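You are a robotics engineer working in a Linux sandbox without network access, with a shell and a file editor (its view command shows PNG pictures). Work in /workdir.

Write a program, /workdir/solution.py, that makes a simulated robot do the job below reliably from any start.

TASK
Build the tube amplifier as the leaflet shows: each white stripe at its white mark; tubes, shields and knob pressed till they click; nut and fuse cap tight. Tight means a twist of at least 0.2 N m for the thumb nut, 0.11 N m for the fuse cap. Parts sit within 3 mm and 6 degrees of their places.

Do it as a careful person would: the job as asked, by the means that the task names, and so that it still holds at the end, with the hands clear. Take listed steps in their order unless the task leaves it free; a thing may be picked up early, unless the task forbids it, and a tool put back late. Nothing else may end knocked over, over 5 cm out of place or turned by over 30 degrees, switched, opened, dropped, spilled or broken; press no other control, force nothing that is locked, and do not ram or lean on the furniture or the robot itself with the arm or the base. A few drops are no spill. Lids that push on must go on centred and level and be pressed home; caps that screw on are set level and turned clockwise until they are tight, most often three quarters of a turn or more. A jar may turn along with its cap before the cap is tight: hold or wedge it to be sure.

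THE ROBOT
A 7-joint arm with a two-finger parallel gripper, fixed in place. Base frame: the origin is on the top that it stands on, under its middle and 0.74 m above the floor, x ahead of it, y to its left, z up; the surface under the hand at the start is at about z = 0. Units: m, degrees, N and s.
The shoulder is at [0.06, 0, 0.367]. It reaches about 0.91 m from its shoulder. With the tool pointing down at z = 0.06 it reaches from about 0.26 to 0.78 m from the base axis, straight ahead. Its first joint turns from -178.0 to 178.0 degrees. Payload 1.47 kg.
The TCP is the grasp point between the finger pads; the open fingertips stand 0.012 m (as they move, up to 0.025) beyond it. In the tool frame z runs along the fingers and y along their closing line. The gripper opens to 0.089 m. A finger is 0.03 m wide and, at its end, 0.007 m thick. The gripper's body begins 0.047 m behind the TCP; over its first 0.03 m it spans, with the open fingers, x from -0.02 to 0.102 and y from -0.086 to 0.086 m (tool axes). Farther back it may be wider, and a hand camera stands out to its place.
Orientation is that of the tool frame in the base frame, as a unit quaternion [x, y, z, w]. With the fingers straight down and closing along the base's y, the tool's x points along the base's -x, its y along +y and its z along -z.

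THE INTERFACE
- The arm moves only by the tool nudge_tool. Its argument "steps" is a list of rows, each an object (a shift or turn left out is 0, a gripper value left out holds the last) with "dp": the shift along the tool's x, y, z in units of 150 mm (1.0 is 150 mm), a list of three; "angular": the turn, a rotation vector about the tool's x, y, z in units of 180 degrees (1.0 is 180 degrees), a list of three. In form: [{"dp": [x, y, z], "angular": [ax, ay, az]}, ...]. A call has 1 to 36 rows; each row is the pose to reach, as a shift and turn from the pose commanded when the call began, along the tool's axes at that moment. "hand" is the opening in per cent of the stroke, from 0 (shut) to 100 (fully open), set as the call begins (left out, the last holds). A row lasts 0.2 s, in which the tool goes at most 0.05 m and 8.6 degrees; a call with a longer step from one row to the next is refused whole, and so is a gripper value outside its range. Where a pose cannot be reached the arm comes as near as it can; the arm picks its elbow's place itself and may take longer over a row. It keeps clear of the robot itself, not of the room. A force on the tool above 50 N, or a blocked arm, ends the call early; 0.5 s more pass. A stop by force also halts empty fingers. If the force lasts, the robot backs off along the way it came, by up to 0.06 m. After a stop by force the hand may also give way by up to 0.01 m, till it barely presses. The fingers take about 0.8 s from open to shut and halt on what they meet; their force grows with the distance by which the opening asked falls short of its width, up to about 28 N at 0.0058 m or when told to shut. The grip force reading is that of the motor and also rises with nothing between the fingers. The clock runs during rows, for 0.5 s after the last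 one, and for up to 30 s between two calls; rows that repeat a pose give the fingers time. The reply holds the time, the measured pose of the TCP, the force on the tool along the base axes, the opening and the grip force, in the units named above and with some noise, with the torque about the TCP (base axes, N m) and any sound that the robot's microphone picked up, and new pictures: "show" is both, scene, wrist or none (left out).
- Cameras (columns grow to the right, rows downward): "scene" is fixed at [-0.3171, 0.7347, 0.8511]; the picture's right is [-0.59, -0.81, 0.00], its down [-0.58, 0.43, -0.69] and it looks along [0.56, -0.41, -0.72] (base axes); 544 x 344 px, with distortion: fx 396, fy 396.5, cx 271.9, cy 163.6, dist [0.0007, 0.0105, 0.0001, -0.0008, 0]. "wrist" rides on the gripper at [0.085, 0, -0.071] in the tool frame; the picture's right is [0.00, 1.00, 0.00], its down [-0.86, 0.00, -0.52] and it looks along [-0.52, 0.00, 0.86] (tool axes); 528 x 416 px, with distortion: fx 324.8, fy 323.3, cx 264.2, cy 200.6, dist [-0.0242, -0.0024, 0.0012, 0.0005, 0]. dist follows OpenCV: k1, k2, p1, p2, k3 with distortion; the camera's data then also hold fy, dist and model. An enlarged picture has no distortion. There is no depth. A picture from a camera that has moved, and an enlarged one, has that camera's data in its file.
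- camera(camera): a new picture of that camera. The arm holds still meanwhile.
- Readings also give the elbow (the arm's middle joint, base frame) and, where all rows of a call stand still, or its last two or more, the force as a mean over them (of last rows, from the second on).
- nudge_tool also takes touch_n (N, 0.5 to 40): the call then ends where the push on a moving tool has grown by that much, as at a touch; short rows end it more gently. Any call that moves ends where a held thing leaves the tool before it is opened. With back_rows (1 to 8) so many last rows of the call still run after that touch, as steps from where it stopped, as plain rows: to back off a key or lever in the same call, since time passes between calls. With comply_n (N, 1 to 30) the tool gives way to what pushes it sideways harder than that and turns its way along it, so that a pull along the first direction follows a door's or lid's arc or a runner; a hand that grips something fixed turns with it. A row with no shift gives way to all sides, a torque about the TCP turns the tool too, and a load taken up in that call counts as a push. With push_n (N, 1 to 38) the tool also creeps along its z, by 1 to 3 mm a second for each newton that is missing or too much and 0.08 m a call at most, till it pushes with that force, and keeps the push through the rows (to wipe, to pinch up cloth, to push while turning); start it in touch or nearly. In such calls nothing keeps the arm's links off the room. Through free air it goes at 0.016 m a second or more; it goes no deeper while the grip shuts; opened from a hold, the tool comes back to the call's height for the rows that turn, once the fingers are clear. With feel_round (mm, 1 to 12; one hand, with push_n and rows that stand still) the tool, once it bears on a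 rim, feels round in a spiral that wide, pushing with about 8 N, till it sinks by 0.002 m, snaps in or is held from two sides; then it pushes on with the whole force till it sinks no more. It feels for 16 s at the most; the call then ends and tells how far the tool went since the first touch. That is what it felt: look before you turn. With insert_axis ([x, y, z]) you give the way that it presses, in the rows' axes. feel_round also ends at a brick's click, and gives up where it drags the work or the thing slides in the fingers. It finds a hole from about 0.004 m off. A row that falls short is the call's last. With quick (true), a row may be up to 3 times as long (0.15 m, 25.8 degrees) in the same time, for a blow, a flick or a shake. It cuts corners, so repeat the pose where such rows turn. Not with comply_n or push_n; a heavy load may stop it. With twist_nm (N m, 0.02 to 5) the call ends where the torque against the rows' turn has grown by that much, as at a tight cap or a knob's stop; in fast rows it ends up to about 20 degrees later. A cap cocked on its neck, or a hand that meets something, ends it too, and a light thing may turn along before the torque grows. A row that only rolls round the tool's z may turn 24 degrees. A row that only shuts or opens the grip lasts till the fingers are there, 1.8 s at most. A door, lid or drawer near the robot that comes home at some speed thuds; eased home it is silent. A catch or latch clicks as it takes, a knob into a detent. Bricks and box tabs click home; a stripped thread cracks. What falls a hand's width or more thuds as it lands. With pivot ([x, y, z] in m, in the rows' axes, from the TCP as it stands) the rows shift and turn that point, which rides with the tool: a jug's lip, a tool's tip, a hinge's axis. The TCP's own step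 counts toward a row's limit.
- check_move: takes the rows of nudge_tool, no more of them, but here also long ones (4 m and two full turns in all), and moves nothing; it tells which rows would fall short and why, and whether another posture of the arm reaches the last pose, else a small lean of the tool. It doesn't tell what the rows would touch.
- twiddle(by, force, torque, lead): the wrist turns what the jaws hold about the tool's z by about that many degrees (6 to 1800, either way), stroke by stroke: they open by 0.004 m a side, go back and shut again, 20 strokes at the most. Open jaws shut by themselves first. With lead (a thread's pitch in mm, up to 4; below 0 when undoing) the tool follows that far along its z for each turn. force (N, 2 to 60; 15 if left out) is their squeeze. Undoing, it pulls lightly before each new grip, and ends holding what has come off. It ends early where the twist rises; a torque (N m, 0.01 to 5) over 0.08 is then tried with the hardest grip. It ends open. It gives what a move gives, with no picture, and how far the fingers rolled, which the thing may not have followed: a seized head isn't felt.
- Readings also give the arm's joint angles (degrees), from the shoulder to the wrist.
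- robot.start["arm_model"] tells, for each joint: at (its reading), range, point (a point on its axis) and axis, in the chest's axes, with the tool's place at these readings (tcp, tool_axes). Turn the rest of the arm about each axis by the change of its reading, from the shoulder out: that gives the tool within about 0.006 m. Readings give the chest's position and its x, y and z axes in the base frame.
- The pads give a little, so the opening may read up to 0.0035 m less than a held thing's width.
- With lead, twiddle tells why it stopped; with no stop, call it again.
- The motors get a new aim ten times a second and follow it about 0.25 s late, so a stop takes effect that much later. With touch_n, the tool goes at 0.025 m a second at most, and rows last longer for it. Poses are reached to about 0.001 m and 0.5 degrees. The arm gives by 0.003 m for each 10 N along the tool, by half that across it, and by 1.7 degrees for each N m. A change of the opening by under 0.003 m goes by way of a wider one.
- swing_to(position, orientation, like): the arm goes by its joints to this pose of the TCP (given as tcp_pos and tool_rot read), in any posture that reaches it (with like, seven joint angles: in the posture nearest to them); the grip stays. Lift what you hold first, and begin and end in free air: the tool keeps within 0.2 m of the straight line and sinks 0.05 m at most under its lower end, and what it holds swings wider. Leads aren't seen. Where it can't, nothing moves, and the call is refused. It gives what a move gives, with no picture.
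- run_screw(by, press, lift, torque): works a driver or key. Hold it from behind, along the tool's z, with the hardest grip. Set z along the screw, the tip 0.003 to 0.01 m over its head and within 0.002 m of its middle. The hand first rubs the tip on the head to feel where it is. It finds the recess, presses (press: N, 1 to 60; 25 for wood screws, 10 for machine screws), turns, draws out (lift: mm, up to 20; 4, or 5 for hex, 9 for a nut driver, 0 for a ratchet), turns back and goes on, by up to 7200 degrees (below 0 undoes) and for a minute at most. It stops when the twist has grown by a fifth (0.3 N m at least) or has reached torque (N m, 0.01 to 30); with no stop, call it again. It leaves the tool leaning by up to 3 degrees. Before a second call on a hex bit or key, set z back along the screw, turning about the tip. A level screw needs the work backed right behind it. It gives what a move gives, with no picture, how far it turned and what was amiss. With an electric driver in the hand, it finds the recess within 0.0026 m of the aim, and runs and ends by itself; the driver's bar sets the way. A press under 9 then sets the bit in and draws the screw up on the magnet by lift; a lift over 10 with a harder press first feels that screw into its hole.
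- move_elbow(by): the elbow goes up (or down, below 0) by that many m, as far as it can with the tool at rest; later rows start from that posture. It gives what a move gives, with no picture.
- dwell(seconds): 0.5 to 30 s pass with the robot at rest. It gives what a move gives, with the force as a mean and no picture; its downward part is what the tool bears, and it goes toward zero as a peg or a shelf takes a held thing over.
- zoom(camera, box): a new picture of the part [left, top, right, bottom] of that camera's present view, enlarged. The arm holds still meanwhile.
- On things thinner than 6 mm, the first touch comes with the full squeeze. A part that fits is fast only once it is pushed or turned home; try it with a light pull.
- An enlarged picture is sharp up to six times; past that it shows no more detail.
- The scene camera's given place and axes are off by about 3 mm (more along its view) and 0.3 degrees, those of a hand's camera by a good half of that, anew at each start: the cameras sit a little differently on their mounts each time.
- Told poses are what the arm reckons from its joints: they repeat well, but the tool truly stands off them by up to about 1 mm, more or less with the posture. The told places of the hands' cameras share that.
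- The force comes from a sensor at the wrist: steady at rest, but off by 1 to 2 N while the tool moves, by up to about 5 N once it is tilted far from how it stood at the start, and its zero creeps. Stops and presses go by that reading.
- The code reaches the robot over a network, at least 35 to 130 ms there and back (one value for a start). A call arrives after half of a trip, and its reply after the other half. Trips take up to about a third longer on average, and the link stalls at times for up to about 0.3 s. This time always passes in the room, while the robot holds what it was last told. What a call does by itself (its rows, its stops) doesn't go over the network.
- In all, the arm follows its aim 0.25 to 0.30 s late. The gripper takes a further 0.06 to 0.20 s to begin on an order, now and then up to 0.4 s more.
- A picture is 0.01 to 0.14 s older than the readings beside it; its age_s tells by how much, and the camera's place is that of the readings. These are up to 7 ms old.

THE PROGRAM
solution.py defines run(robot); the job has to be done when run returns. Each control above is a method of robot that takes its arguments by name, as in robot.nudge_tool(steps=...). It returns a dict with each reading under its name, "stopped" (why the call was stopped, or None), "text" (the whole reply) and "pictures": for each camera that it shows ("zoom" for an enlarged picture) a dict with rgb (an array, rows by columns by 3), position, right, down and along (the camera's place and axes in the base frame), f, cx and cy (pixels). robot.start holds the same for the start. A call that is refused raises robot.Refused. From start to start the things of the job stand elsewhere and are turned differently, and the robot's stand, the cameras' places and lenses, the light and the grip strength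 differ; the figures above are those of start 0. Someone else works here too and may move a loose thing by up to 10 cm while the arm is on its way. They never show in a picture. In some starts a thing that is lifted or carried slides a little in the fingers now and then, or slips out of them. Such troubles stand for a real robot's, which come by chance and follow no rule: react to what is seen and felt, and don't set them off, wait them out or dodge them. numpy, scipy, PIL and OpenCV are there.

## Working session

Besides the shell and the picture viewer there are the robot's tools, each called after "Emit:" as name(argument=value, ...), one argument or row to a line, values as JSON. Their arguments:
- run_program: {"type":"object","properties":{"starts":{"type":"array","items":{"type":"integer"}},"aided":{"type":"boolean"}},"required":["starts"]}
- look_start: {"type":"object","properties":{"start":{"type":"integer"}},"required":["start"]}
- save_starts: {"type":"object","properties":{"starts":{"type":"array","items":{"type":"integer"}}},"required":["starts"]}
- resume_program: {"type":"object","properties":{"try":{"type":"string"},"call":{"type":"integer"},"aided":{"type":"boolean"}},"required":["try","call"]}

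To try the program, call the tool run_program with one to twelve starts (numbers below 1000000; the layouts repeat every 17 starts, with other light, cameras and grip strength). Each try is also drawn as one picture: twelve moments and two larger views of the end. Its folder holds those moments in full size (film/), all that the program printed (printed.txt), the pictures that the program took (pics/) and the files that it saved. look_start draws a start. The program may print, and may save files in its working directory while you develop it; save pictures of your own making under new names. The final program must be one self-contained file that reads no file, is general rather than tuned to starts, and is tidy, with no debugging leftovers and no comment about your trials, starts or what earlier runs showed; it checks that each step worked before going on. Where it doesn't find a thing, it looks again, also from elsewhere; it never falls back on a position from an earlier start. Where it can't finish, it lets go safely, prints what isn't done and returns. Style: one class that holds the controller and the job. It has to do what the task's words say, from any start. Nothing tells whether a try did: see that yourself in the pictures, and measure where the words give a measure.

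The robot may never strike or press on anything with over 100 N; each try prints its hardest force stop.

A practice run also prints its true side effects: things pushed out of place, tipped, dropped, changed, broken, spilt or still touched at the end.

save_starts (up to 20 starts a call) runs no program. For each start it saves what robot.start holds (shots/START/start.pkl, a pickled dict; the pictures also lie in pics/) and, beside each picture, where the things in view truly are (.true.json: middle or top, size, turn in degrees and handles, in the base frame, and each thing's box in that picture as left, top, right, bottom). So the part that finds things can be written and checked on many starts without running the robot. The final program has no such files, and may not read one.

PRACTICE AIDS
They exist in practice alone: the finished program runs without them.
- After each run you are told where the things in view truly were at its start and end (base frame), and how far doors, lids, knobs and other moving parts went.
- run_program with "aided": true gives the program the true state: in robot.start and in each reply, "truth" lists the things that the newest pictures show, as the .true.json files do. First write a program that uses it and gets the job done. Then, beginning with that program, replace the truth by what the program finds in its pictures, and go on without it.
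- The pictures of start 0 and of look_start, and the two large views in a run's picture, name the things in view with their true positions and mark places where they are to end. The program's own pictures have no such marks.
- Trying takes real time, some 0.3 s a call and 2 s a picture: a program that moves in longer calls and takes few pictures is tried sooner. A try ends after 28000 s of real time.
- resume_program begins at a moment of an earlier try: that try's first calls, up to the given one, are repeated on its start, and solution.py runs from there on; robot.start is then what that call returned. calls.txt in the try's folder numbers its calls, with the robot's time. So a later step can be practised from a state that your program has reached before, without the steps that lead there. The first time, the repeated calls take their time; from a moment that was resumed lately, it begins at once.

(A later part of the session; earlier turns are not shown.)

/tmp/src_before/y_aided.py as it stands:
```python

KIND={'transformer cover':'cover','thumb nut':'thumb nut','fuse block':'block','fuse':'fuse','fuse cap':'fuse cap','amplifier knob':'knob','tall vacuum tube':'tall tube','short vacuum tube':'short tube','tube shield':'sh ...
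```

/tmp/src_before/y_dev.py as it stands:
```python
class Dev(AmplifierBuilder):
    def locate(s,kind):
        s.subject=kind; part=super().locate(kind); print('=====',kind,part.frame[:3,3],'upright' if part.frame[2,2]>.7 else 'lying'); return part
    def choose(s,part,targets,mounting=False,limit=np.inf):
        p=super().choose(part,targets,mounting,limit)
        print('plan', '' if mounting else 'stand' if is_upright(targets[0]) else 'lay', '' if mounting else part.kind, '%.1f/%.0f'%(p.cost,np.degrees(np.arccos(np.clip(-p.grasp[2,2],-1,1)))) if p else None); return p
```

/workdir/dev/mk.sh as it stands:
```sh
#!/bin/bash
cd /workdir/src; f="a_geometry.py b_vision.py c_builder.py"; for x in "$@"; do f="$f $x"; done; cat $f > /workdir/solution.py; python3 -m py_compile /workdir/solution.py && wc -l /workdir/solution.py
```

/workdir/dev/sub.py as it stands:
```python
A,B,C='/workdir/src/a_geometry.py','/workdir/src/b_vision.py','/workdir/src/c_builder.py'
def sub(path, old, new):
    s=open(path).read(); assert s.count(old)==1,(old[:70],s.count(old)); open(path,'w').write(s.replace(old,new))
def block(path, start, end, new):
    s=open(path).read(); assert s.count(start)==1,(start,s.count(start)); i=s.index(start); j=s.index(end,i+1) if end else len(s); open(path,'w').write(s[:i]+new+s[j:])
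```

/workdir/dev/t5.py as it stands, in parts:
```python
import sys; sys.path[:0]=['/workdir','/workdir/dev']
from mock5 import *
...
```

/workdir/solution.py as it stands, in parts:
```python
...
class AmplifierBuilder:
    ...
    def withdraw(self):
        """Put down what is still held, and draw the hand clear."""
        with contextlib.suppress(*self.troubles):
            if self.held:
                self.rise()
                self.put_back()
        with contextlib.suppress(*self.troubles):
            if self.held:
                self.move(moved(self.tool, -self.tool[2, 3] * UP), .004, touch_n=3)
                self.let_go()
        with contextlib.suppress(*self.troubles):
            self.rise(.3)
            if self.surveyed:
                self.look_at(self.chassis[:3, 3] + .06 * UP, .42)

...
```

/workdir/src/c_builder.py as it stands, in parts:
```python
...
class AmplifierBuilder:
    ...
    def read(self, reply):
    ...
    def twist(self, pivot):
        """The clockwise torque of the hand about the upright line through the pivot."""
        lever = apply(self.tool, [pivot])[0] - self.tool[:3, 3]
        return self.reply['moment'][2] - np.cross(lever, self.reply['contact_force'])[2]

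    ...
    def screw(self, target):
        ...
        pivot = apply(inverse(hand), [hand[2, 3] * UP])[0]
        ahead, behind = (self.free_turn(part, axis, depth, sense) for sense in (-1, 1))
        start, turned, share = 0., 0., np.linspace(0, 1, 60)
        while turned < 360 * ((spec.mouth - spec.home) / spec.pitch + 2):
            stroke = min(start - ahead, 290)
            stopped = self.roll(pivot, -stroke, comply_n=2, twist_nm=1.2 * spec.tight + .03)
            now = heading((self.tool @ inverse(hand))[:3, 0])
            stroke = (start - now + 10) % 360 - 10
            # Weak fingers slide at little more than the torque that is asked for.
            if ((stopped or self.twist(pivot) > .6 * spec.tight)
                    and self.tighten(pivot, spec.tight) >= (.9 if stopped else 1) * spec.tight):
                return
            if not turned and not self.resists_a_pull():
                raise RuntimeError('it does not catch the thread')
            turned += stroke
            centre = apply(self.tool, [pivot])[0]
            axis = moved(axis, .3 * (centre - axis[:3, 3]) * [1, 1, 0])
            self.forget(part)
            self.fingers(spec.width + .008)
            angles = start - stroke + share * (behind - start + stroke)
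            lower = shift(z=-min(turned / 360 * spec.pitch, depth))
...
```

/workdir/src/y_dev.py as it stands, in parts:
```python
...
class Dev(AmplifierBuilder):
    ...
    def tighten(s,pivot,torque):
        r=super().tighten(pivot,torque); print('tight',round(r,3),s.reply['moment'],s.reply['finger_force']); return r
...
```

```bash
cd /workdir; python3 - <<'E'
import sys; sys.path[:0]=['/workdir/dev']
from sub import *
sub(C,'"""Put down what is still held, and draw the hand clear."""','"""Put down what is still held, and park the hand high over the work."""')
E
dev/mk.sh; awk 'length>100' solution.py; python3 -m pyflakes solution.py 2>&1 | head; grep -n "truth\|pickle\|open(" solution.py; cp solution.py dev/final_v2.py
```

```text
2150 /workdir/solution.py
python3.13: No module named pyflakes
```

Emit:
run_program(
  starts=[228,229,230,231,232,233,234,235],
)

```text
start 228: the program ran to its end; ended at 846 s after 588 calls; force stops 0; side effects: none; picture: runs/040_start228/film.png
truly, at the start (base frame, m): amplifier chassis middle [0.27, 0.06, 0.06], turned -90.0 degrees; transformer cover middle [0.384, -0.17, 0.029], turned 167.0 degrees; tall vacuum tube middle [0.387, 0.323, 0.056], turned -75.0 degrees; tall vacuum tube middle [0.209, 0.283, 0.017], turned 6.0 degrees; short vacuum tube middle [0.388, 0.253, 0.042], turned -65.0 degrees; short vacuum tube middle [0.078, 0.478, 0.037], turned 68.0 degrees; tube shield middle [0.232, 0.387, 0.039], turned -169.0 degrees; tube shield middle [0.147, 0.36, 0.039], turned 57.0 degrees; thumb nut middle [0.216, -0.348, 0.007], turned -20.0 degrees; fuse cap middle [0.429, -0.084, 0.013], turned 139.0 degrees; amplifier knob middle [0.374, -0.336, 0.009], turned -159.0 degrees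; leaflet middle [0.559, 0.08, 0.133], turned -90.0 degrees; fuse block middle [0.266, -0.17, 0.007], turned -71.0 degrees
truly, at the end (base frame, m): amplifier chassis middle [0.28, 0.062, 0.06], turned -85.0 degrees; transformer cover middle [0.324, -0.017, 0.079], turned -85.0 degrees; tall vacuum tube middle [0.32, 0.081, 0.102], turned -83.0 degrees; tall vacuum tube middle [0.314, 0.153, 0.102], turned -86.0 degrees; short vacuum tube middle [0.236, 0.146, 0.088], turned -86.0 degrees; short vacuum tube middle [0.243, 0.074, 0.088], turned -85.0 degrees; tube shield middle [0.243, 0.074, 0.089], turned 146.0 degrees; tube shield middle [0.236, 0.146, 0.089], turned 12.0 degrees; thumb nut middle [0.323, -0.017, 0.115], turned -5.0 degrees; fuse cap middle [0.238, 0.012, 0.075], turned -104.0 degrees; amplifier knob middle [0.244, -0.046, 0.062], turned -87.0 degrees; leaflet middle [0.559, 0.08, 0.133], turned -90.0 degrees; tube holder middle [0.353, 0.288, 0.009], turned -90.0 degrees
All done.

start 229: the program ran to its end; ended at 908 s after 619 calls; force stops 0; side effects: none; picture: runs/040_start229/film.png
truly, at the start (base frame, m): amplifier chassis middle [0.284, -0.035, 0.06], turned -130.0 degrees; transformer cover middle [0.24, -0.452, 0.029], turned -60.0 degrees; tall vacuum tube middle [0.6, 0.258, 0.017], turned -81.0 degrees; tall vacuum tube middle [0.4, 0.127, 0.017], turned 29.0 degrees; short vacuum tube middle [0.593, 0.013, 0.037], turned -10.0 degrees; short vacuum tube middle [0.461, 0.235, 0.015], turned 65.0 degrees; tube shield middle [0.489, -0.042, 0.039], turned 151.0 degrees; tube shield middle [0.707, 0.011, 0.039], turned 115.0 degrees; thumb nut middle [0.194, -0.223, 0.007], turned 138.0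 degrees; fuse cap middle [0.335, -0.172, 0.013], turned -76.0 degrees; amplifier knob middle [0.225, -0.318, 0.009], turned -61.0 degrees; leaflet middle [0.558, -0.233, 0.133], turned -135.0 degrees; tube holder middle [0.544, 0.127, 0.009], turned -133.0 degrees
truly, at the end (base frame, m): amplifier chassis middle [0.283, -0.035, 0.06], turned -130.0 degrees; transformer cover middle [0.258, -0.121, 0.079], turned -129.0 degrees; tall vacuum tube middle [0.326, -0.049, 0.102], turned -132.0 degrees; tall vacuum tube middle [0.372, 0.006, 0.102], turned -130.0 degrees; short vacuum tube middle [0.266, 0.001, 0.088], turned -131.0 degrees; short vacuum tube middle [0.312, 0.056, 0.088], turned -131.0 degrees; tube shield middle [0.266, 0.001, 0.089], turned 130.0 degrees; tube shield middle [0.312, 0.056, 0.089], turned 75.0 degrees; thumb nut middle [0.258, -0.121, 0.115], turned -169.0 degrees; fuse cap middle [0.219, -0.041, 0.075], turned -58.0 degrees; amplifier knob middle [0.181, -0.085, 0.062], turned -129.0 degrees; leaflet middle [0.558, -0.233, 0.133], turned -135.0 degrees; tube holder middle [0.544, 0.128, 0.009], turned -133.0 degrees
All done.

start 230: the program ran to its end; ended at 1043 s after 718 calls; force stops 0; side effects: none; picture: runs/040_start230/film.png
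truly, at the start (base frame, m): amplifier chassis middle [0.24, -0.116, 0.06], turned -130.0 degrees; transformer cover middle [0.11, -0.368, 0.029], turned 25.0 degrees; tall vacuum tube middle [0.597, -0.112, 0.017], turned -26.0 degrees; tall vacuum tube middle [0.431, 0.069, 0.056], turned 174.0 degrees; short vacuum tube middle [0.45, -0.106, 0.037], turned -30.0 degrees; short vacuum tube middle [0.498, 0.085, 0.042], turned -176.0 degrees; tube shield middle [0.249, 0.113, 0.039], turned 114.0 degrees; tube shield middle [0.57, 0.154, 0.039], turned 163.0 degrees; thumb nut middle [0.249, -0.293, 0.007], turned 77.0 degrees; fuse cap middle [0.084, -0.246, 0.013], turned 97.0 degrees; tube holder middle [0.473, 0.043, 0.009], turned -166.0 degrees; leaflet middle [0.432, -0.342, 0.133], turned -136.0 degrees
truly, at the end (base frame, m): amplifier chassis middle [0.248, -0.121, 0.06], turned -124.0 degrees; transformer cover middle [0.232, -0.209, 0.079], turned 55.0 degrees; tall vacuum tube middle [0.333, -0.072, 0.102], turned -123.0 degrees; tall vacuum tube middle [0.292, -0.131, 0.102], turned -125.0 degrees; short vacuum tube middle [0.268, -0.028, 0.088], turned -125.0 degrees; short vacuum tube middle [0.228, -0.087, 0.088], turned -121.0 degrees; tube shield middle [0.228, -0.087, 0.089], turned 69.0 degrees; tube shield middle [0.268, -0.028, 0.089], turned 139.0 degrees; thumb nut middle [0.232, -0.209, 0.115], turned 42.0 degrees; fuse cap middle [0.184, -0.133, 0.075], turned 149.0 degrees; amplifier knob middle [0.152, -0.181, 0.062], turned -124.0 degrees; leaflet middle [0.432, -0.342, 0.133], turned -136.0 degrees; tube holder middle [0.473, 0.043, 0.009], turned -166.0 degrees
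thumb nut: it does not catch the thread
All done.

start 231: the program ran to its end; ended at 875 s after 585 calls; force stops 0; side effects: none; picture: runs/040_start231/film.png
truly, at the start (base frame, m): amplifier chassis middle [0.027, -0.238, 0.06], turned 172.0 degrees; transformer cover middle [-0.237, -0.376, 0.029], turned 7.0 degrees; tall vacuum tube middle [0.345, -0.364, 0.056], turned -164.0 degrees; tall vacuum tube middle [0.31, -0.119, 0.017], turned -101.0 degrees; short vacuum tube middle [0.21, -0.328, 0.015], turned 146.0 degrees; short vacuum tube middle [0.459, -0.114, 0.037], turned -85.0 degrees; tube shield middle [0.465, -0.291, 0.039], turned 49.0 degrees; tube shield middle [0.392, -0.485, 0.039], turned -83.0 degrees; thumb nut middle [0.004, -0.407, 0.007], turned 76.0 degrees; fuse cap middle [-0.277, -0.246, 0.013], turned 90.0 degrees; amplifier knob middle [-0.083, -0.407, 0.009], turned -120.0 degrees; leaflet middle [0.113, -0.557, 0.133], turned -179.0 degrees; fuse block middle [-0.242, -0.183, 0.007], turned -151.0 degrees
truly, at the end (base frame, m): amplifier chassis middle [0.027, -0.237, 0.06], turned 172.0 degrees; transformer cover middle [-0.059, -0.263, 0.079], turned 172.0 degrees; tall vacuum tube middle [0.037, -0.281, 0.102], turned 173.0 degrees; tall vacuum tube middle [0.109, -0.291, 0.102], turned 173.0 degrees; short vacuum tube middle [0.119, -0.213, 0.088], turned 172.0 degrees; short vacuum tube middle [0.047, -0.204, 0.088], turned 174.0 degrees; tube shield middle [0.047, -0.204, 0.089], turned -39.0 degrees; tube shield middle [0.119, -0.213, 0.089], turned -169.0 degrees; thumb nut middle [-0.059, -0.262, 0.115], turned 81.0 degrees; fuse cap middle [-0.013, -0.186, 0.075], turned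 140.0 degrees; amplifier knob middle [-0.07, -0.178, 0.062], turned 173.0 degrees; leaflet middle [0.113, -0.557, 0.133], turned -179.0 degrees
All done.

start 232: the program ran to its end; ended at 982 s after 652 calls; force stops 0; side effects: none; picture: runs/040_start232/film.png
truly, at the start (base frame, m): amplifier chassis middle [0.239, 0.187, 0.06], turned -94.0 degrees; transformer cover middle [0.392, 0.024, 0.029], turned 58.0 degrees; tall vacuum tube middle [0.34, 0.551, 0.056], turned -60.0 degrees; tall vacuum tube middle [0.155, 0.485, 0.017], turned -60.0 degrees; short vacuum tube middle [0.336, 0.379, 0.037], turned -153.0 degrees; short vacuum tube middle [0.183, 0.59, 0.037], turned 78.0 degrees; tube shield middle [0.456, 0.483, 0.039], turned -134.0 degrees; tube shield middle [0.091, 0.662, 0.039], turned -43.0 degrees; thumb nut middle [0.382, -0.07, 0.007], turned -158.0 degrees; fuse cap middle [0.463, -0.09, 0.013], turned 11.0 degrees; amplifier knob middle [0.261, -0.174, 0.009], turned 134.0 degrees; tube holder middle [0.315, 0.508, 0.009], turned -75.0 degrees; leaflet middle [0.556, 0.2, 0.133], turned -90.0 degrees
truly, at the end (base frame, m): amplifier chassis middle [0.239, 0.186, 0.06], turned -94.0 degrees; transformer cover middle [0.269, 0.103, 0.079], turned 86.0 degrees; tall vacuum tube middle [0.282, 0.2, 0.102], turned -93.0 degrees; tall vacuum tube middle [0.287, 0.271, 0.102], turned -93.0 degrees; short vacuum tube middle [0.204, 0.205, 0.088], turned -95.0 degrees; short vacuum tube middle [0.209, 0.277, 0.088], turned -94.0 degrees; tube shield middle [0.209, 0.277, 0.089], turned -78.0 degrees; tube shield middle [0.204, 0.205, 0.089], turned 63.0 degrees; thumb nut middle [0.269, 0.102, 0.115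], turned -135.0 degrees; fuse cap middle [0.19, 0.144, 0.075], turned 111.0 degrees; amplifier knob middle [0.186, 0.086, 0.062], turned -93.0 degrees; leaflet middle [0.556, 0.2, 0.133], turned -90.0 degrees; tube holder middle [0.315, 0.508, 0.009], turned -74.0 degrees
thumb nut: the fingers did not close on it
All done.

start 233: the program ran to its end; ended at 880 s after 569 calls; force stops 0; side effects: none; picture: runs/040_start233/film.png
truly, at the start (base frame, m): amplifier chassis middle [0.344, -0.042, 0.06], turned -125.0 degrees; transformer cover middle [0.334, -0.385, 0.029], turned 40.0 degrees; tall vacuum tube middle [0.669, 0.077, 0.017], turned -44.0 degrees; tall vacuum tube middle [0.31, 0.202, 0.017], turned -2.0 degrees; short vacuum tube middle [0.511, 0.113, 0.042], turned -108.0 degrees; short vacuum tube middle [0.465, 0.277, 0.037], turned -57.0 degrees; tube shield middle [0.501, 0.332, 0.039], turned -113.0 degrees; tube shield middle [0.757, 0.123, 0.039], turned 12.0 degrees; thumb nut middle [0.176, -0.192, 0.007], turned 27.0 degrees; fuse cap middle [0.095, -0.354, 0.013], turned -90.0 degrees; amplifier knob middle [0.253, -0.237, 0.009], turned -67.0 degrees; leaflet middle [0.528, -0.186, 0.133], turned -136.0 degrees; tube holder middle [0.509, 0.163, 0.009], turned -133.0 degrees
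truly, at the end (base frame, m): amplifier chassis middle [0.343, -0.042, 0.06], turned -125.0 degrees; transformer cover middle [0.326, -0.129, 0.079], turned -126.0 degrees; tall vacuum tube middle [0.428, 0.006, 0.102], turned -126.0 degrees; tall vacuum tube middle [0.387, -0.053, 0.102], turned -126.0 degrees; short vacuum tube middle [0.323, -0.008, 0.088], turned -126.0 degrees; short vacuum tube middle [0.364, 0.051, 0.088], turned -126.0 degrees; tube shield middle [0.364, 0.051, 0.089], turned -88.0 degrees; tube shield middle [0.323, -0.008, 0.089], turned -144.0 degrees; thumb nut middle [0.326, -0.129, 0.115], turned 121.0 degrees; fuse cap middle [0.279, -0.053, 0.075], turned -56.0 degrees; amplifier knob middle [0.246, -0.1, 0.062], turned -125.0 degrees; leaflet middle [0.528, -0.186, 0.133], turned -136.0 degrees; tube holder middle [0.509, 0.163, 0.009], turned -133.0 degrees
All done.

start 234: the program ran to its end; ended at 1238 s after 833 calls; force stops 0; side effects: none; picture: runs/040_start234/film.png
truly, at the start (base frame, m): amplifier chassis middle [0.272, -0.058, 0.06], turned -126.0 degrees; transformer cover middle [0.15, -0.367, 0.029], turned 97.0 degrees; tall vacuum tube middle [0.616, 0.166, 0.017], turned 134.0 degrees; tall vacuum tube middle [0.524, -0.105, 0.017], turned -42.0 degrees; short vacuum tube middle [0.645, 0.093, 0.015], turned 57.0 degrees; short vacuum tube middle [0.412, 0.154, 0.037], turned 123.0 degrees; tube shield middle [0.594, 0.26, 0.039], turned -50.0 degrees; tube shield middle [0.639, -0.023, 0.039], turned 116.0 degrees; thumb nut middle [0.091, -0.447, 0.007], turned 147.0 degrees; fuse cap middle [0.328, -0.201, 0.013], turned -104.0 degrees; tube holder middle [0.509, 0.092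, 0.009], turned -133.0 degrees
truly, at the end (base frame, m): amplifier chassis middle [0.288, -0.066, 0.06], turned -117.0 degrees; transformer cover middle [0.284, -0.155, 0.079], turned 63.0 degrees; tall vacuum tube middle [0.333, -0.07, 0.102], turned -115.0 degrees; tall vacuum tube middle [0.365, -0.006, 0.102], turned -114.0 degrees; short vacuum tube middle [0.295, 0.029, 0.088], turned -117.0 degrees; short vacuum tube middle [0.263, -0.036, 0.088], turned -117.0 degrees; tube shield middle [0.295, 0.029, 0.089], turned -77.0 degrees; tube shield middle [0.263, -0.036, 0.089], turned 70.0 degrees; thumb nut middle [0.284, -0.155, 0.115], turned -130.0 degrees; fuse cap middle [0.227, -0.087, 0.075], turned -3.0 degrees; amplifier knob middle [0.201, -0.138, 0.062], turned -116.0 degrees; tube holder middle [0.509, 0.092, 0.009], turned -133.0 degrees; leaflet middle [0.523, -0.268, 0.133], turned -135.0 degrees
All done.

start 235: the program ran to its end; ended at 890 s after 581 calls; force stops 0; side effects: none; picture: runs/040_start235/film.png
truly, at the start (base frame, m): amplifier chassis middle [0.324, -0.105, 0.06], turned -135.0 degrees; transformer cover middle [0.185, -0.47, 0.029], turned -36.0 degrees; tall vacuum tube middle [0.616, 0.103, 0.056], turned -94.0 degrees; tall vacuum tube middle [0.225, 0.139, 0.017], turned 46.0 degrees; short vacuum tube middle [0.593, 0.037, 0.042], turned -84.0 degrees; short vacuum tube middle [0.323, 0.157, 0.037], turned 0.0 degrees; tube shield middle [0.611, 0.239, 0.039], turned 27.0 degrees; tube shield middle [0.445, 0.257, 0.039], turned -175.0 degrees; thumb nut middle [0.133, -0.201, 0.007], turned -63.0 degrees; fuse cap middle [0.249, -0.361, 0.013], turned -90.0 degrees; amplifier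 knob middle [0.064, -0.41, 0.009], turned -87.0 degrees; leaflet middle [0.52, -0.261, 0.133], turned -136.0 degrees; tube holder middle [0.571, 0.081, 0.009], turned -109.0 degrees
truly, at the end (base frame, m): amplifier chassis middle [0.323, -0.104, 0.06], turned -134.0 degrees; transformer cover middle [0.292, -0.189, 0.079], turned 46.0 degrees; tall vacuum tube middle [0.364, -0.122, 0.102], turned -137.0 degrees; tall vacuum tube middle [0.415, -0.071, 0.102], turned -135.0 degrees; short vacuum tube middle [0.308, -0.068, 0.088], turned -135.0 degrees; short vacuum tube middle [0.359, -0.016, 0.088], turned -135.0 degrees; tube shield middle [0.359, -0.016, 0.089], turned 4.0 degrees; tube shield middle [0.308, -0.068, 0.089], turned 140.0 degrees; thumb nut middle [0.291, -0.188, 0.115], turned 33.0 degrees; fuse cap middle [0.258, -0.105, 0.075], turned -64.0 degrees; amplifier knob middle [0.217, -0.147, 0.062], turned -133.0 degrees; leaflet middle [0.52, -0.261, 0.133], turned -136.0 degrees; tube holder middle [0.571, 0.081, 0.009], turned -109.0 degrees
All done.
```

```bash
cd /workdir; cmp solution.py dev/final_v2.py && echo same; ls runs/040_start228; grep -n "twist" runs/040_start228/calls.txt | tail -4 | cut -c1-300; sed -n 1,5p runs/040_start228/calls.txt | cut -c1-300; cat runs/040*/printed.txt | sort | uniq -c
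```

```text
same
calls.txt
film
film.png
pics
printed.txt
solution.py
1 0.1 s camera
2 1.1 s nudge_tool
3 5.0 s swing_to
4 5.0 s camera
5 5.1 s camera
      8 All done.
      1 thumb nut: it does not catch the thread
      1 thumb nut: the fingers did not close on it
```

View /workdir/runs/040_start234/film.png

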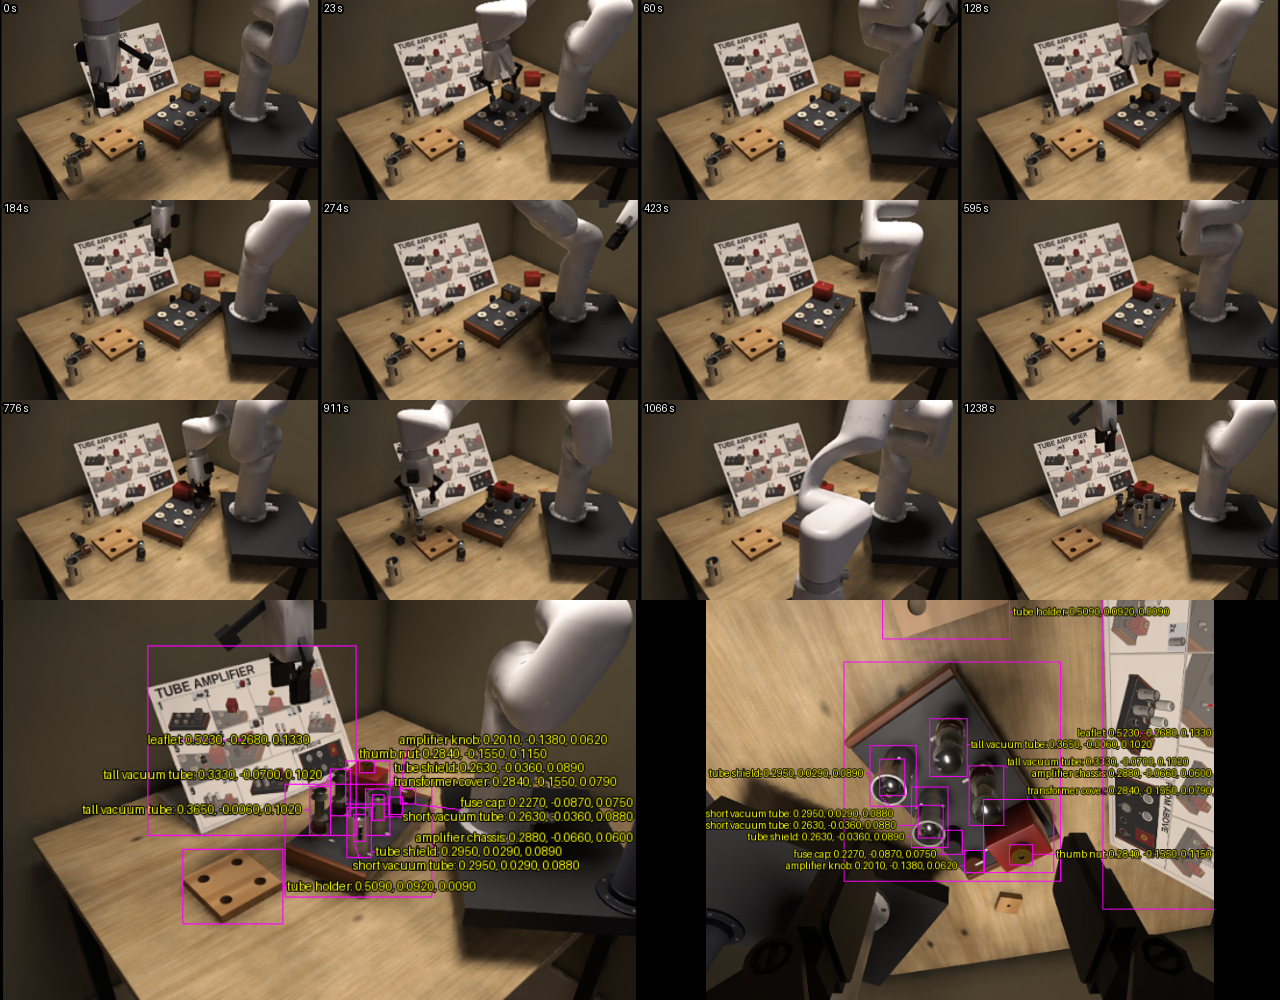

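```bash
cd /workdir; cat src/y_stress.py; cat src/y_lose.py; grep -h "^tight" runs/03[5-9]*/log.txt | awk '{print $2}' | sort -n | tr '\n' ' '
```

```text
class Dev(Dev):
    def drop(s,mount):
        rnd=s.rnd; plan=s.plan; part=s.held
        way=s.route(s.tool,moved(plan.target@plan.turn,plan.rise*UP)@inverse(s.grip),s.spheres(),part)
        share=rnd.uniform(-.4,.6); path=np.vstack([line(s.tool,way.across[0],8),way.across]); k=int(max(share,0)*len(path))
        if share<0: s.move(moved(s.tool,share*.15*UP)); path=line(s.tool,moved(s.tool,.04*UP),6)
        if k>1: s.follow(path[:k])
        print('DROP',part.kind,round(share,2),s.tool[:3,3],s.reply['time_s']); s.held=None
        s.follow(path[max(k-1,0):max(k-1,0)+6],.015,hand=percent(s.reply['opening']+.012)); s.held=part
        s.fingers(0)
    def mount(s,mount):
        if s.todo: s.todo=False; s.drop(mount)
        print('GOT',s.held.kind,s.reply['time_s']); s.put_back()
    def inspect(s,part):
        ok=s.measure(part); c=[t for t in s.robot.truth if KIND.get(t['name'])==part.kind]
        if c: t=min(c,key=lambda t:length(t['centre']-middle(part))); print('  truth',part.kind,ok,'tilt',t.get('tilt'),'mine',round(np.degrees(np.arccos(part.frame[2,2].clip(-1,1)))),'err',((middle(part)-t['centre'])*1000).round(1))
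        if ok: return True
        s.doubt(part); s.search(middle(part)); return False
    def build(s):
        s.rnd=np.random.default_rng(int(s.robot.start['pictures']['wrist']['rgb'].astype(int).sum()))
        s.survey(); s.surveyed=True
        kinds=['cover','thumb nut','fuse','fuse cap','knob','shield',s.rnd.choice(['tall tube','short tube'])]; s.rnd.shuffle(kinds)
        for kind in kinds:
            s.todo=True; kind=str(kind); t=s.reply['time_s']
            ok=s.fit3(kind); print('All' if ok else 'Not',kind,round(s.reply['time_s']-t))
            if not ok:
                if s.held: s.fingers(s.reply['opening']+PLAY); s.rise()
                break
    def fit3(s,kind):
        trouble=None
        for attempt in range(4):
            try:
                if trouble: s.recover(False)
                if not s.fetch(kind,PARTS[kind].mounts[0]): return False
                s.mount(None); return True
            except RuntimeError as e:
                trouble=e; print(('' if attempt else ' ')+f'{kind}: {e}')
                if 'nowhere' in str(e): break
        return False

_spy('find_seat', lambda r, p, v, play: f'{p.kind} {r[1]:.2f} at {((r[0] - p.frame)[:3, 3] * 1000 + [0, 0, 6]).round(1)}', ('take_up_again',))
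LIMIT = 1900
class Dev(Dev):
    done = set()
    def press_home(s, target, mouth):
        k = (s.held.kind, s.begun.mount); rnd = np.random.default_rng(int(s.reply['time_s'] * 10))
        if k not in s.done and rnd.random() < (.4 if 'tube' in k[0] or k[0] == 'shield' else .6):
            s.done.add(k); h = rnd.choice([mouth + .004, mouth - .002, 0]) if mouth < .02 else rnd.choice([mouth - .01, .02, 0])
            s.follow([s.tool, moved(target, h * UP) @ inverse(s.grip)], .002, touch_n=3)
            print('TROUBLE lose', k[0], round(s.height_over(target) * 1000, 1), s.clicked)
            s.forget(s.held); s.fingers(s.reply['opening'] + PLAY); s.tidy = False; raise RuntimeError('lost')
        if 'tight' not in vars(PARTS[k[0]]): s.done.add(k)
        super().press_home(target, mouth)
    def resists_a_pull(s):
        k = (s.held.kind, s.begun.mount); r = super().resists_a_pull()
        if k not in s.done: s.done.add(k); print('TROUBLE yank', k[0], r); return False
        return r
0.011 0.013 0.021 0.021 0.028 0.046 0.049 0.06 0.067 0.076 0.086 0.087 0.089 0.093 0.096 0.097 0.098 0.144 0.146 0.149 0.151 0.152 0.157 0.159 0.162 0.168 0.169 0.17 0.171 0.179 0.18 0.181 0.182 0.183 0.187 0.188 0.189 0.19 0.19 0.191 0.191 0.199 0.2 0.2 0.2 0.2 0.21 0.211 0.219 0.24 0.24 0.245 0.247 0.248 0.249 0.249 0.25 0.25 0.25 0.251 0.26 0.269 0.27 0.27 0.27 0.271 0.277 0.28 0.28 0.28 0.28 0.281 0.287 0.289 0.289 0.289 0.29 0.3 0.3 0.3 0.3 0.301 0.309 0.31 0.31 0.311 0.32 0.323 0.331 
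```

```bash
cd /workdir; python3 - <<'E'
import sys; sys.path[:0]=['/workdir/dev']
from sub import *
sub(C,'''            # Weak fingers slide at little more than the torque that is asked for.
            if ((stopped or self.twist(pivot) > .6 * spec.tight)
                    and self.tighten(pivot, spec.tight) >= (.9 if stopped else 1) * spec.tight):
                return
''','''            if stopped or self.twist(pivot) > .6 * spec.tight:
                torque = self.tighten(pivot, spec.tight)
                # Weak fingers slide at little more than the torque that is asked for.
                if torque >= (.9 if stopped else 1) * spec.tight:
                    print(f'{part.kind} tightened to {torque:.2f} N m')
                    return
''')
E
python3 - <<'E'
import glob
out={'thumb nut':[],'fuse cap':[]}
for f in sorted(glob.glob('/workdir/runs/03*/log.txt')):
    kind=None; L=open(f).read().split('\n')
    for i,l in enumerate(L):
        if l.startswith('====='): kind=' '.join(l.split('[')[0].split()[1:])
        if l.startswith('tight') and 'mount/let_go' in L[i+1] and kind in out: out[kind].append(float(l.split()[1]))
for k,v in out.items(): print(k,len(v),sorted(v)[:8],max(v))
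E
dev/mk.sh y_aided.py y_dev.py y_stress.py z_log.py
```

```text
2273 /workdir/solution.py
Traceback (most recent call last):
  File "<stdin>", line 7, in <module>
ValueError: could not convert string to float: 'True'
```

Emit:
run_program(
  starts=[238,239,241,243,246,248,250,254],
  aided=true,
)

```text
start 238: the program ran to its end; ended at 522 s after 326 calls; force stops 0; side effects: none; picture: runs/041_start238/film.png
truly, at the start (base frame, m): amplifier chassis middle [0.233, 0.184, 0.06], turned -87.0 degrees; transformer cover middle [0.38, -0.014, 0.029], turned 85.0 degrees; tall vacuum tube middle [0.339, 0.482, 0.056], turned -97.0 degrees; tall vacuum tube middle [0.157, 0.433, 0.017], turned 83.0 degrees; short vacuum tube middle [0.312, 0.417, 0.042], turned -87.0 degrees; short vacuum tube middle [0.132, 0.564, 0.037], turned -153.0 degrees; tube shield middle [0.342, 0.583, 0.039], turned 93.0 degrees; tube shield middle [0.457, 0.631, 0.039], turned -105.0 degrees; thumb nut middle [0.28, -0.239, 0.007], turned 95.0 degrees; fuse cap middle [0.256, -0.15, 0.013], turned -167.0 degrees; amplifier knob middle [0.282, -0.012, 0.009], turned 125.0 degrees; leaflet middle [0.545, 0.209, 0.133], turned -91.0 degrees; fuse block middle [0.249, -0.096, 0.007], turned -88.0 degrees
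truly, at the end (base frame, m): amplifier chassis middle [0.233, 0.184, 0.06], turned -87.0 degrees; transformer cover middle [0.38, -0.014, 0.029], turned 85.0 degrees; tall vacuum tube middle [0.385, 0.289, 0.017], turned -1.0 degrees; tall vacuum tube middle [0.248, 0.445, 0.056], turned -75.0 degrees; short vacuum tube middle [0.312, 0.417, 0.042], turned -87.0 degrees; short vacuum tube middle [0.132, 0.564, 0.037], turned -153.0 degrees; tube shield middle [0.342, 0.583, 0.039], turned 93.0 degrees; tube shield middle [0.457, 0.631, 0.039], turned -105.0 degrees; thumb nut middle [0.268, -0.238, 0.007], turned 146.0 degrees; fuse cap middle [0.256, -0.15, 0.013], turned -167.0 degrees; amplifier knob middle [0.282, -0.012, 0.009], turned 125.0 degrees; fuse block middle [0.249, -0.096, 0.007], turned -88.0 degrees
All tall tube 170
thumb nut: there is no way to take it
thumb nut: there is no way to take it
thumb nut: there is no way to take it
Not thumb nut 274
cpu 173 MB 441 calls 326 pics 98 robot time 522.1

start 239: the program ran to its end; ended at 648 s after 432 calls; force stops 0; side effects: none; picture: runs/041_start239/film.png
truly, at the start (base frame, m): amplifier chassis middle [0.328, -0.016, 0.06], turned -139.0 degrees; transformer cover middle [0.222, -0.297, 0.029], turned 141.0 degrees; tall vacuum tube middle [0.526, 0.283, 0.017], turned 43.0 degrees; tall vacuum tube middle [0.446, 0.224, 0.017], turned 52.0 degrees; short vacuum tube middle [0.546, 0.078, 0.042], turned -108.0 degrees; short vacuum tube middle [0.587, 0.318, 0.037], turned -155.0 degrees; tube shield middle [0.471, 0.368, 0.039], turned -60.0 degrees; tube shield middle [0.736, 0.082, 0.039], turned 108.0 degrees; fuse cap middle [0.134, -0.279, 0.013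], turned 180.0 degrees; amplifier knob middle [0.193, -0.234, 0.009], turned -129.0 degrees; tube holder middle [0.544, 0.127, 0.009], turned -133.0 degrees
truly, at the end (base frame, m): amplifier chassis middle [0.328, -0.016, 0.06], turned -139.0 degrees; transformer cover middle [0.369, -0.404, 0.029], turned -90.0 degrees; fuse middle [0.206, -0.141, 0.003], turned 40.0 degrees; tall vacuum tube middle [0.526, 0.283, 0.017], turned 43.0 degrees; tall vacuum tube middle [0.446, 0.224, 0.017], turned 52.0 degrees; short vacuum tube middle [0.546, 0.078, 0.042], turned -108.0 degrees; short vacuum tube middle [0.587, 0.318, 0.037], turned -155.0 degrees; tube shield middle [0.471, 0.368, 0.039], turned -60.0 degrees; tube shield middle [0.736, 0.082, 0.039], turned 108.0 degrees; thumb nut middle [0.002, -0.235, 0.007], turned -63.0 degrees; fuse cap middle [0.103, -0.271, 0.013], turned -174.0 degrees; amplifier knob middle [0.193, -0.234, 0.009], turned -129.0 degrees; fuse block middle [0.172, -0.142, 0.007], turned -161.0 degrees; leaflet middle [0.565, -0.124, 0.133], turned -131.0 degrees
All cover 191
fuse: there is no way to take it
fuse: there is no way to take it
fuse: there is no way to take it
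Not fuse 376
cpu 174 MB 433 calls 432 pics 133 robot time 648.2

start 241: the program ran to its end; ended at 1128 s after 752 calls; force stops 0; side effects: none; picture: runs/041_start241/film.png
truly, at the start (base frame, m): amplifier chassis middle [0.259, -0.105, 0.06], turned -142.0 degrees; transformer cover middle [0.13, -0.333, 0.029], turned -139.0 degrees; tall vacuum tube middle [0.64, -0.049, 0.017], turned -151.0 degrees; tall vacuum tube middle [0.409, 0.087, 0.056], turned -177.0 degrees; short vacuum tube middle [0.516, -0.038, 0.037], turned 109.0 degrees; short vacuum tube middle [0.558, 0.217, 0.037], turned 7.0 degrees; tube shield middle [0.296, 0.184, 0.039], turned 37.0 degrees; tube shield middle [0.465, 0.253, 0.039], turned -88.0 degrees; thumb nut middle [0.406, -0.16, 0.007], turned -6.0 degrees; fuse cap middle [0.227, -0.398, 0.013], turned 28.0 degrees; amplifier knob middle [0.078, -0.385, 0.009], turned 118.0 degrees; tube holder middle [0.455, 0.068, 0.009], turned -157.0 degrees; leaflet middle [0.483, -0.302, 0.133], turned -137.0 degrees
truly, at the end (base frame, m): amplifier chassis middle [0.259, -0.105, 0.06], turned -142.0 degrees; transformer cover middle [0.13, -0.333, 0.029], turned -139.0 degrees; fuse middle [0.098, -0.255, 0.016], turned -136.0 degrees; tall vacuum tube middle [0.64, -0.049, 0.017], turned -151.0 degrees; tall vacuum tube middle [0.409, 0.087, 0.056], turned -177.0 degrees; short vacuum tube middle [0.516, -0.038, 0.037], turned 109.0 degrees; short vacuum tube middle [0.558, 0.217, 0.037], turned 7.0 degrees; tube shield middle [0.214, 0.224, 0.02], turned 64.0 degrees; tube shield middle [0.466, 0.254, 0.039], turned -88.0 degrees; thumb nut middle [0.323, -0.186, 0.007], turned -19.0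 degrees; amplifier knob middle [0.078, -0.385, 0.009], turned 118.0 degrees; tube holder middle [0.455, 0.068, 0.009], turned -157.0 degrees; leaflet middle [0.483, -0.302, 0.133], turned -137.0 degrees; fuse block middle [0.098, -0.255, 0.007], turned -136.0 degrees
All shield 122
All thumb nut 103
fuse cap: there is no way to take it
Not fuse cap 820
cpu 276 MB 452 calls 752 pics 230 robot time 1128.2

start 243: the program ran to its end; ended at 1401 s after 973 calls; force stops 0; side effects: none; picture: runs/041_start243/film.png
truly, at the start (base frame, m): amplifier chassis middle [0.325, -0.098, 0.06], turned -126.0 degrees; transformer cover middle [0.142, -0.408, 0.029], turned -19.0 degrees; tall vacuum tube middle [0.74, 0.167, 0.017], turned 111.0 degrees; tall vacuum tube middle [0.332, 0.144, 0.017], turned -38.0 degrees; short vacuum tube middle [0.592, 0.077, 0.042], turned -127.0 degrees; short vacuum tube middle [0.403, 0.285, 0.037], turned -19.0 degrees; tube shield middle [0.719, 0.204, 0.039], turned -2.0 degrees; tube shield middle [0.641, 0.263, 0.039], turned 148.0 degrees; thumb nut middle [0.219, 0.007, 0.007], turned 134.0 degrees; fuse cap middle [0.159, -0.246, 0.013], turned -90.0 degrees; amplifier knob middle [0.263, -0.343, 0.009], turned 68.0 degrees; tube holder middle [0.607, 0.124, 0.009], turned -152.0 degrees
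truly, at the end (base frame, m): amplifier chassis middle [0.325, -0.098, 0.06], turned -126.0 degrees; transformer cover middle [0.461, 0.41, 0.029], turned 180.0 degrees; tall vacuum tube middle [0.74, 0.167, 0.017], turned 111.0 degrees; tall vacuum tube middle [0.332, 0.144, 0.017], turned -38.0 degrees; short vacuum tube middle [0.592, 0.077, 0.042], turned -127.0 degrees; short vacuum tube middle [0.403, 0.285, 0.037], turned -19.0 degrees; tube shield middle [0.718, 0.204, 0.039], turned -2.0 degrees; tube shield middle [0.577, 0.23, 0.02], turned 117.0 degrees; thumb nut middle [0.319, 0.426, 0.007], turned 45.0 degrees; amplifier knob middle [0.223, 0.311, 0.009], turned -52.0 degrees; tube holder middle [0.607, 0.124, 0.009], turned -152.0 degrees
dev time limit
All shield 123
All thumb nut 148
All fuse 196
All cover 178
All fuse cap 351
knob: the fingers met something
820 set_aside/take/grasp 2  t1174 p 187.['the forearm leant on something, up to 47 N', 'stopped in r
 821 set_aside/take/grasp 11 {'touch_n': ['the forearm leant on something, up to 53 N', 'hardest pres
 822 fit3/recover/rise 9  t1176 p 186.3 -

cpu 174 MB 436 calls 974 pics 231 robot time 1400.7

start 246: the program ran to its end; ended at 1403 s after 970 calls; force stops 0; side effects: none; picture: runs/041_start246/film.png
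truly, at the start (base frame, m): amplifier chassis middle [0.284, -0.035, 0.06], turned -130.0 degrees; transformer cover middle [0.24, -0.452, 0.029], turned -60.0 degrees; tall vacuum tube middle [0.6, 0.258, 0.017], turned -81.0 degrees; tall vacuum tube middle [0.4, 0.127, 0.017], turned 29.0 degrees; short vacuum tube middle [0.593, 0.013, 0.037], turned -10.0 degrees; short vacuum tube middle [0.461, 0.235, 0.015], turned 65.0 degrees; tube shield middle [0.489, -0.042, 0.039], turned 151.0 degrees; tube shield middle [0.707, 0.011, 0.039], turned 115.0 degrees; fuse cap middle [0.335, -0.172, 0.013], turned -76.0 degrees; amplifier knob middle [0.225, -0.318, 0.009], turned -61.0 degrees; tube holder middle [0.544, 0.127, 0.009], turned -133.0 degrees; leaflet middle [0.558, -0.233, 0.133], turned -135.0 degrees
truly, at the end (base frame, m): amplifier chassis middle [0.284, -0.035, 0.06], turned -130.0 degrees; transformer cover middle [0.404, -0.404, 0.037], turned -25.0 degrees; fuse middle [0.121, -0.279, 0.016], turned -143.0 degrees; tall vacuum tube middle [0.46, 0.049, 0.017], turned 14.0 degrees; tall vacuum tube middle [0.494, 0.126, 0.056], turned -83.0 degrees; short vacuum tube middle [0.593, 0.013, 0.037], turned -10.0 degrees; short vacuum tube middle [0.461, 0.235, 0.015], turned 65.0 degrees; tube shield middle [0.488, -0.042, 0.039], turned 151.0 degrees; tube shield middle [0.867, -0.033, 0.02], turned 11.0 degrees; thumb nut middle [0.168, -0.172, 0.007], turned 152.0 degrees; fuse cap middle [0.233, 0.301, 0.013], turned -122.0 degrees; amplifier knob middle [0.225, -0.318, 0.009], turned -61.0 degrees
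dev time limit
thumb nut: it slipped out of the fingers
All thumb nut 199
All fuse 96
All fuse cap 184
All shield 280
All tall tube 188
cover: there is no way to take it
cpu 248 MB 457 calls 971 pics 248 robot time 1403.2

start 248: the program ran to its end; ended at 1297 s after 953 calls; force stops 0; side effects: none; picture: runs/041_start248/film.png
truly, at the start (base frame, m): amplifier chassis middle [0.027, -0.238, 0.06], turned 172.0 degrees; transformer cover middle [-0.237, -0.376, 0.029], turned 7.0 degrees; tall vacuum tube middle [0.345, -0.364, 0.056], turned -164.0 degrees; tall vacuum tube middle [0.31, -0.119, 0.017], turned -101.0 degrees; short vacuum tube middle [0.21, -0.328, 0.015], turned 146.0 degrees; short vacuum tube middle [0.459, -0.114, 0.037], turned -85.0 degrees; tube shield middle [0.465, -0.291, 0.039], turned 49.0 degrees; tube shield middle [0.392, -0.485, 0.039], turned -83.0 degrees; thumb nut middle [0.004, -0.407, 0.007], turned 76.0 degrees; amplifier knob middle [-0.083, -0.407, 0.009], turned -120.0 degrees; tube holder middle [0.309, -0.33, 0.009], turned -179.0 degrees
truly, at the end (base frame, m): amplifier chassis middle [0.027, -0.238, 0.06], turned 172.0 degrees; transformer cover middle [-0.226, -0.378, 0.029], turned 25.0 degrees; fuse middle [-0.108, -0.211, 0.067], turned -137.0 degrees; tall vacuum tube middle [0.345, -0.364, 0.056], turned -164.0 degrees; tall vacuum tube middle [0.31, -0.119, 0.017], turned -101.0 degrees; short vacuum tube middle [0.468, -0.155, 0.037], turned 95.0 degrees; short vacuum tube middle [0.289, -0.227, 0.015], turned 149.0 degrees; tube shield middle [0.465, -0.291, 0.039], turned 49.0 degrees; tube shield middle [0.437, -0.448, 0.02], turned -58.0 degrees; thumb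 nut middle [0.472, 0.035, 0.007], turned 60.0 degrees; fuse cap middle [0.026, -0.407, 0.013], turned 132.0 degrees; fuse block middle [-0.242, -0.183, 0.007], turned -151.0 degrees; leaflet middle [0.113, -0.559, 0.133], turned -179.0 degrees
All shield 123
thumb nut: the fingers did not close on it
All thumb nut 351
All cover 116
All fuse cap 192
All knob 102
All short tube 139
All fuse 170
cpu 186 MB 432 calls 953 pics 238 robot time 1296.6

start 250: the program ran to its end; ended at 1070 s after 657 calls; force stops 0; side effects: none; picture: runs/041_start250/film.png
truly, at the start (base frame, m): amplifier chassis middle [0.344, -0.042, 0.06], turned -125.0 degrees; transformer cover middle [0.334, -0.385, 0.029], turned 40.0 degrees; tall vacuum tube middle [0.669, 0.077, 0.017], turned -44.0 degrees; tall vacuum tube middle [0.31, 0.202, 0.017], turned -2.0 degrees; short vacuum tube middle [0.511, 0.113, 0.042], turned -108.0 degrees; short vacuum tube middle [0.465, 0.277, 0.037], turned -57.0 degrees; tube shield middle [0.501, 0.332, 0.039], turned -113.0 degrees; tube shield middle [0.757, 0.123, 0.039], turned 12.0 degrees; thumb nut middle [0.176, -0.192, 0.007], turned 27.0 degrees; fuse cap middle [0.095, -0.354, 0.013], turned -90.0 degrees; amplifier knob middle [0.253, -0.237, 0.009], turned -67.0 degrees; leaflet middle [0.528, -0.186, 0.133], turned -136.0 degrees; fuse block middle [0.142, -0.273, 0.007], turned -114.0 degrees
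truly, at the end (base frame, m): amplifier chassis middle [0.344, -0.042, 0.06], turned -125.0 degrees; transformer cover middle [0.367, -0.22, 0.029], turned 126.0 degrees; tall vacuum tube middle [0.669, 0.077, 0.017], turned -44.0 degrees; tall vacuum tube middle [0.559, 0.164, 0.056], turned 127.0 degrees; short vacuum tube middle [0.511, 0.113, 0.042], turned -108.0 degrees; short vacuum tube middle [0.465, 0.277, 0.037], turned -57.0 degrees; tube shield middle [0.501, 0.332, 0.039], turned -113.0 degrees; tube shield middle [0.757, 0.123, 0.039], turned 12.0 degrees; thumb nut middle [0.176, -0.192, 0.007], turned 27.0 degrees; fuse cap middle [0.095, -0.354, 0.013], turned -90.0 degrees; amplifier knob middle [0.253, -0.237, 0.009], turned -67.0 degrees
All fuse 126
All tall tube 206
Not cover 660
626 sweep/look_at/travel 16  t1008 p -81['the forearm leant on something, up to 33 N', 'hardest pres
cpu 262 MB 441 calls 657 pics 173 robot time 1070.1

start 254: the program ran to its end; ended at 1401 s after 860 calls; force stops 0; side effects: amp shield0 on the floor; picture: runs/041_start254/film.png
truly, at the start (base frame, m): amplifier chassis middle [0.217, 0.295, 0.06], turned -89.0 degrees; transformer cover middle [0.299, 0.029, 0.029], turned -179.0 degrees; tall vacuum tube middle [0.329, 0.642, 0.018], turned -56.0 degrees; tall vacuum tube middle [0.122, 0.495, 0.017], turned -90.0 degrees; short vacuum tube middle [0.353, 0.533, 0.037], turned -141.0 degrees; short vacuum tube middle [0.082, 0.638, 0.037], turned -27.0 degrees; tube shield middle [0.349, 0.605, 0.039], turned 171.0 degrees; tube shield middle [0.354, 0.335, 0.039], turned 114.0 degrees; fuse cap middle [0.326, -0.166, 0.013], turned 138.0 degrees; tube holder middle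 [0.245, 0.525, 0.009], turned -88.0 degrees
truly, at the end (base frame, m): amplifier chassis middle [0.217, 0.295, 0.06], turned -89.0 degrees; transformer cover middle [0.299, 0.029, 0.029], turned -179.0 degrees; fuse middle [-0.036, 0.39, 0.016], turned 55.0 degrees; tall vacuum tube middle [0.329, 0.642, 0.018], turned -56.0 degrees; tall vacuum tube middle [0.122, 0.495, 0.017], turned -90.0 degrees; short vacuum tube middle [0.352, 0.533, 0.037], turned -141.0 degrees; short vacuum tube middle [0.024, 0.648, 0.015], turned -106.0 degrees; tube shield middle [0.354, 0.335, 0.039], turned 113.0 degrees; fuse cap middle [0.326, -0.166, 0.013], turned 131.0 degrees; amplifier knob middle [0.421, -0.065, 0.009], turned -99.0 degrees; tube holder middle [0.245, 0.525, 0.009], turned -88.0 degrees
dev time limit
All shield 343
All thumb nut 111
All fuse cap 121
All short tube 99
All knob 186
fuse: there is no way to take it
cpu 346 MB 419 calls 861 pics 219 robot time 1401.1
```

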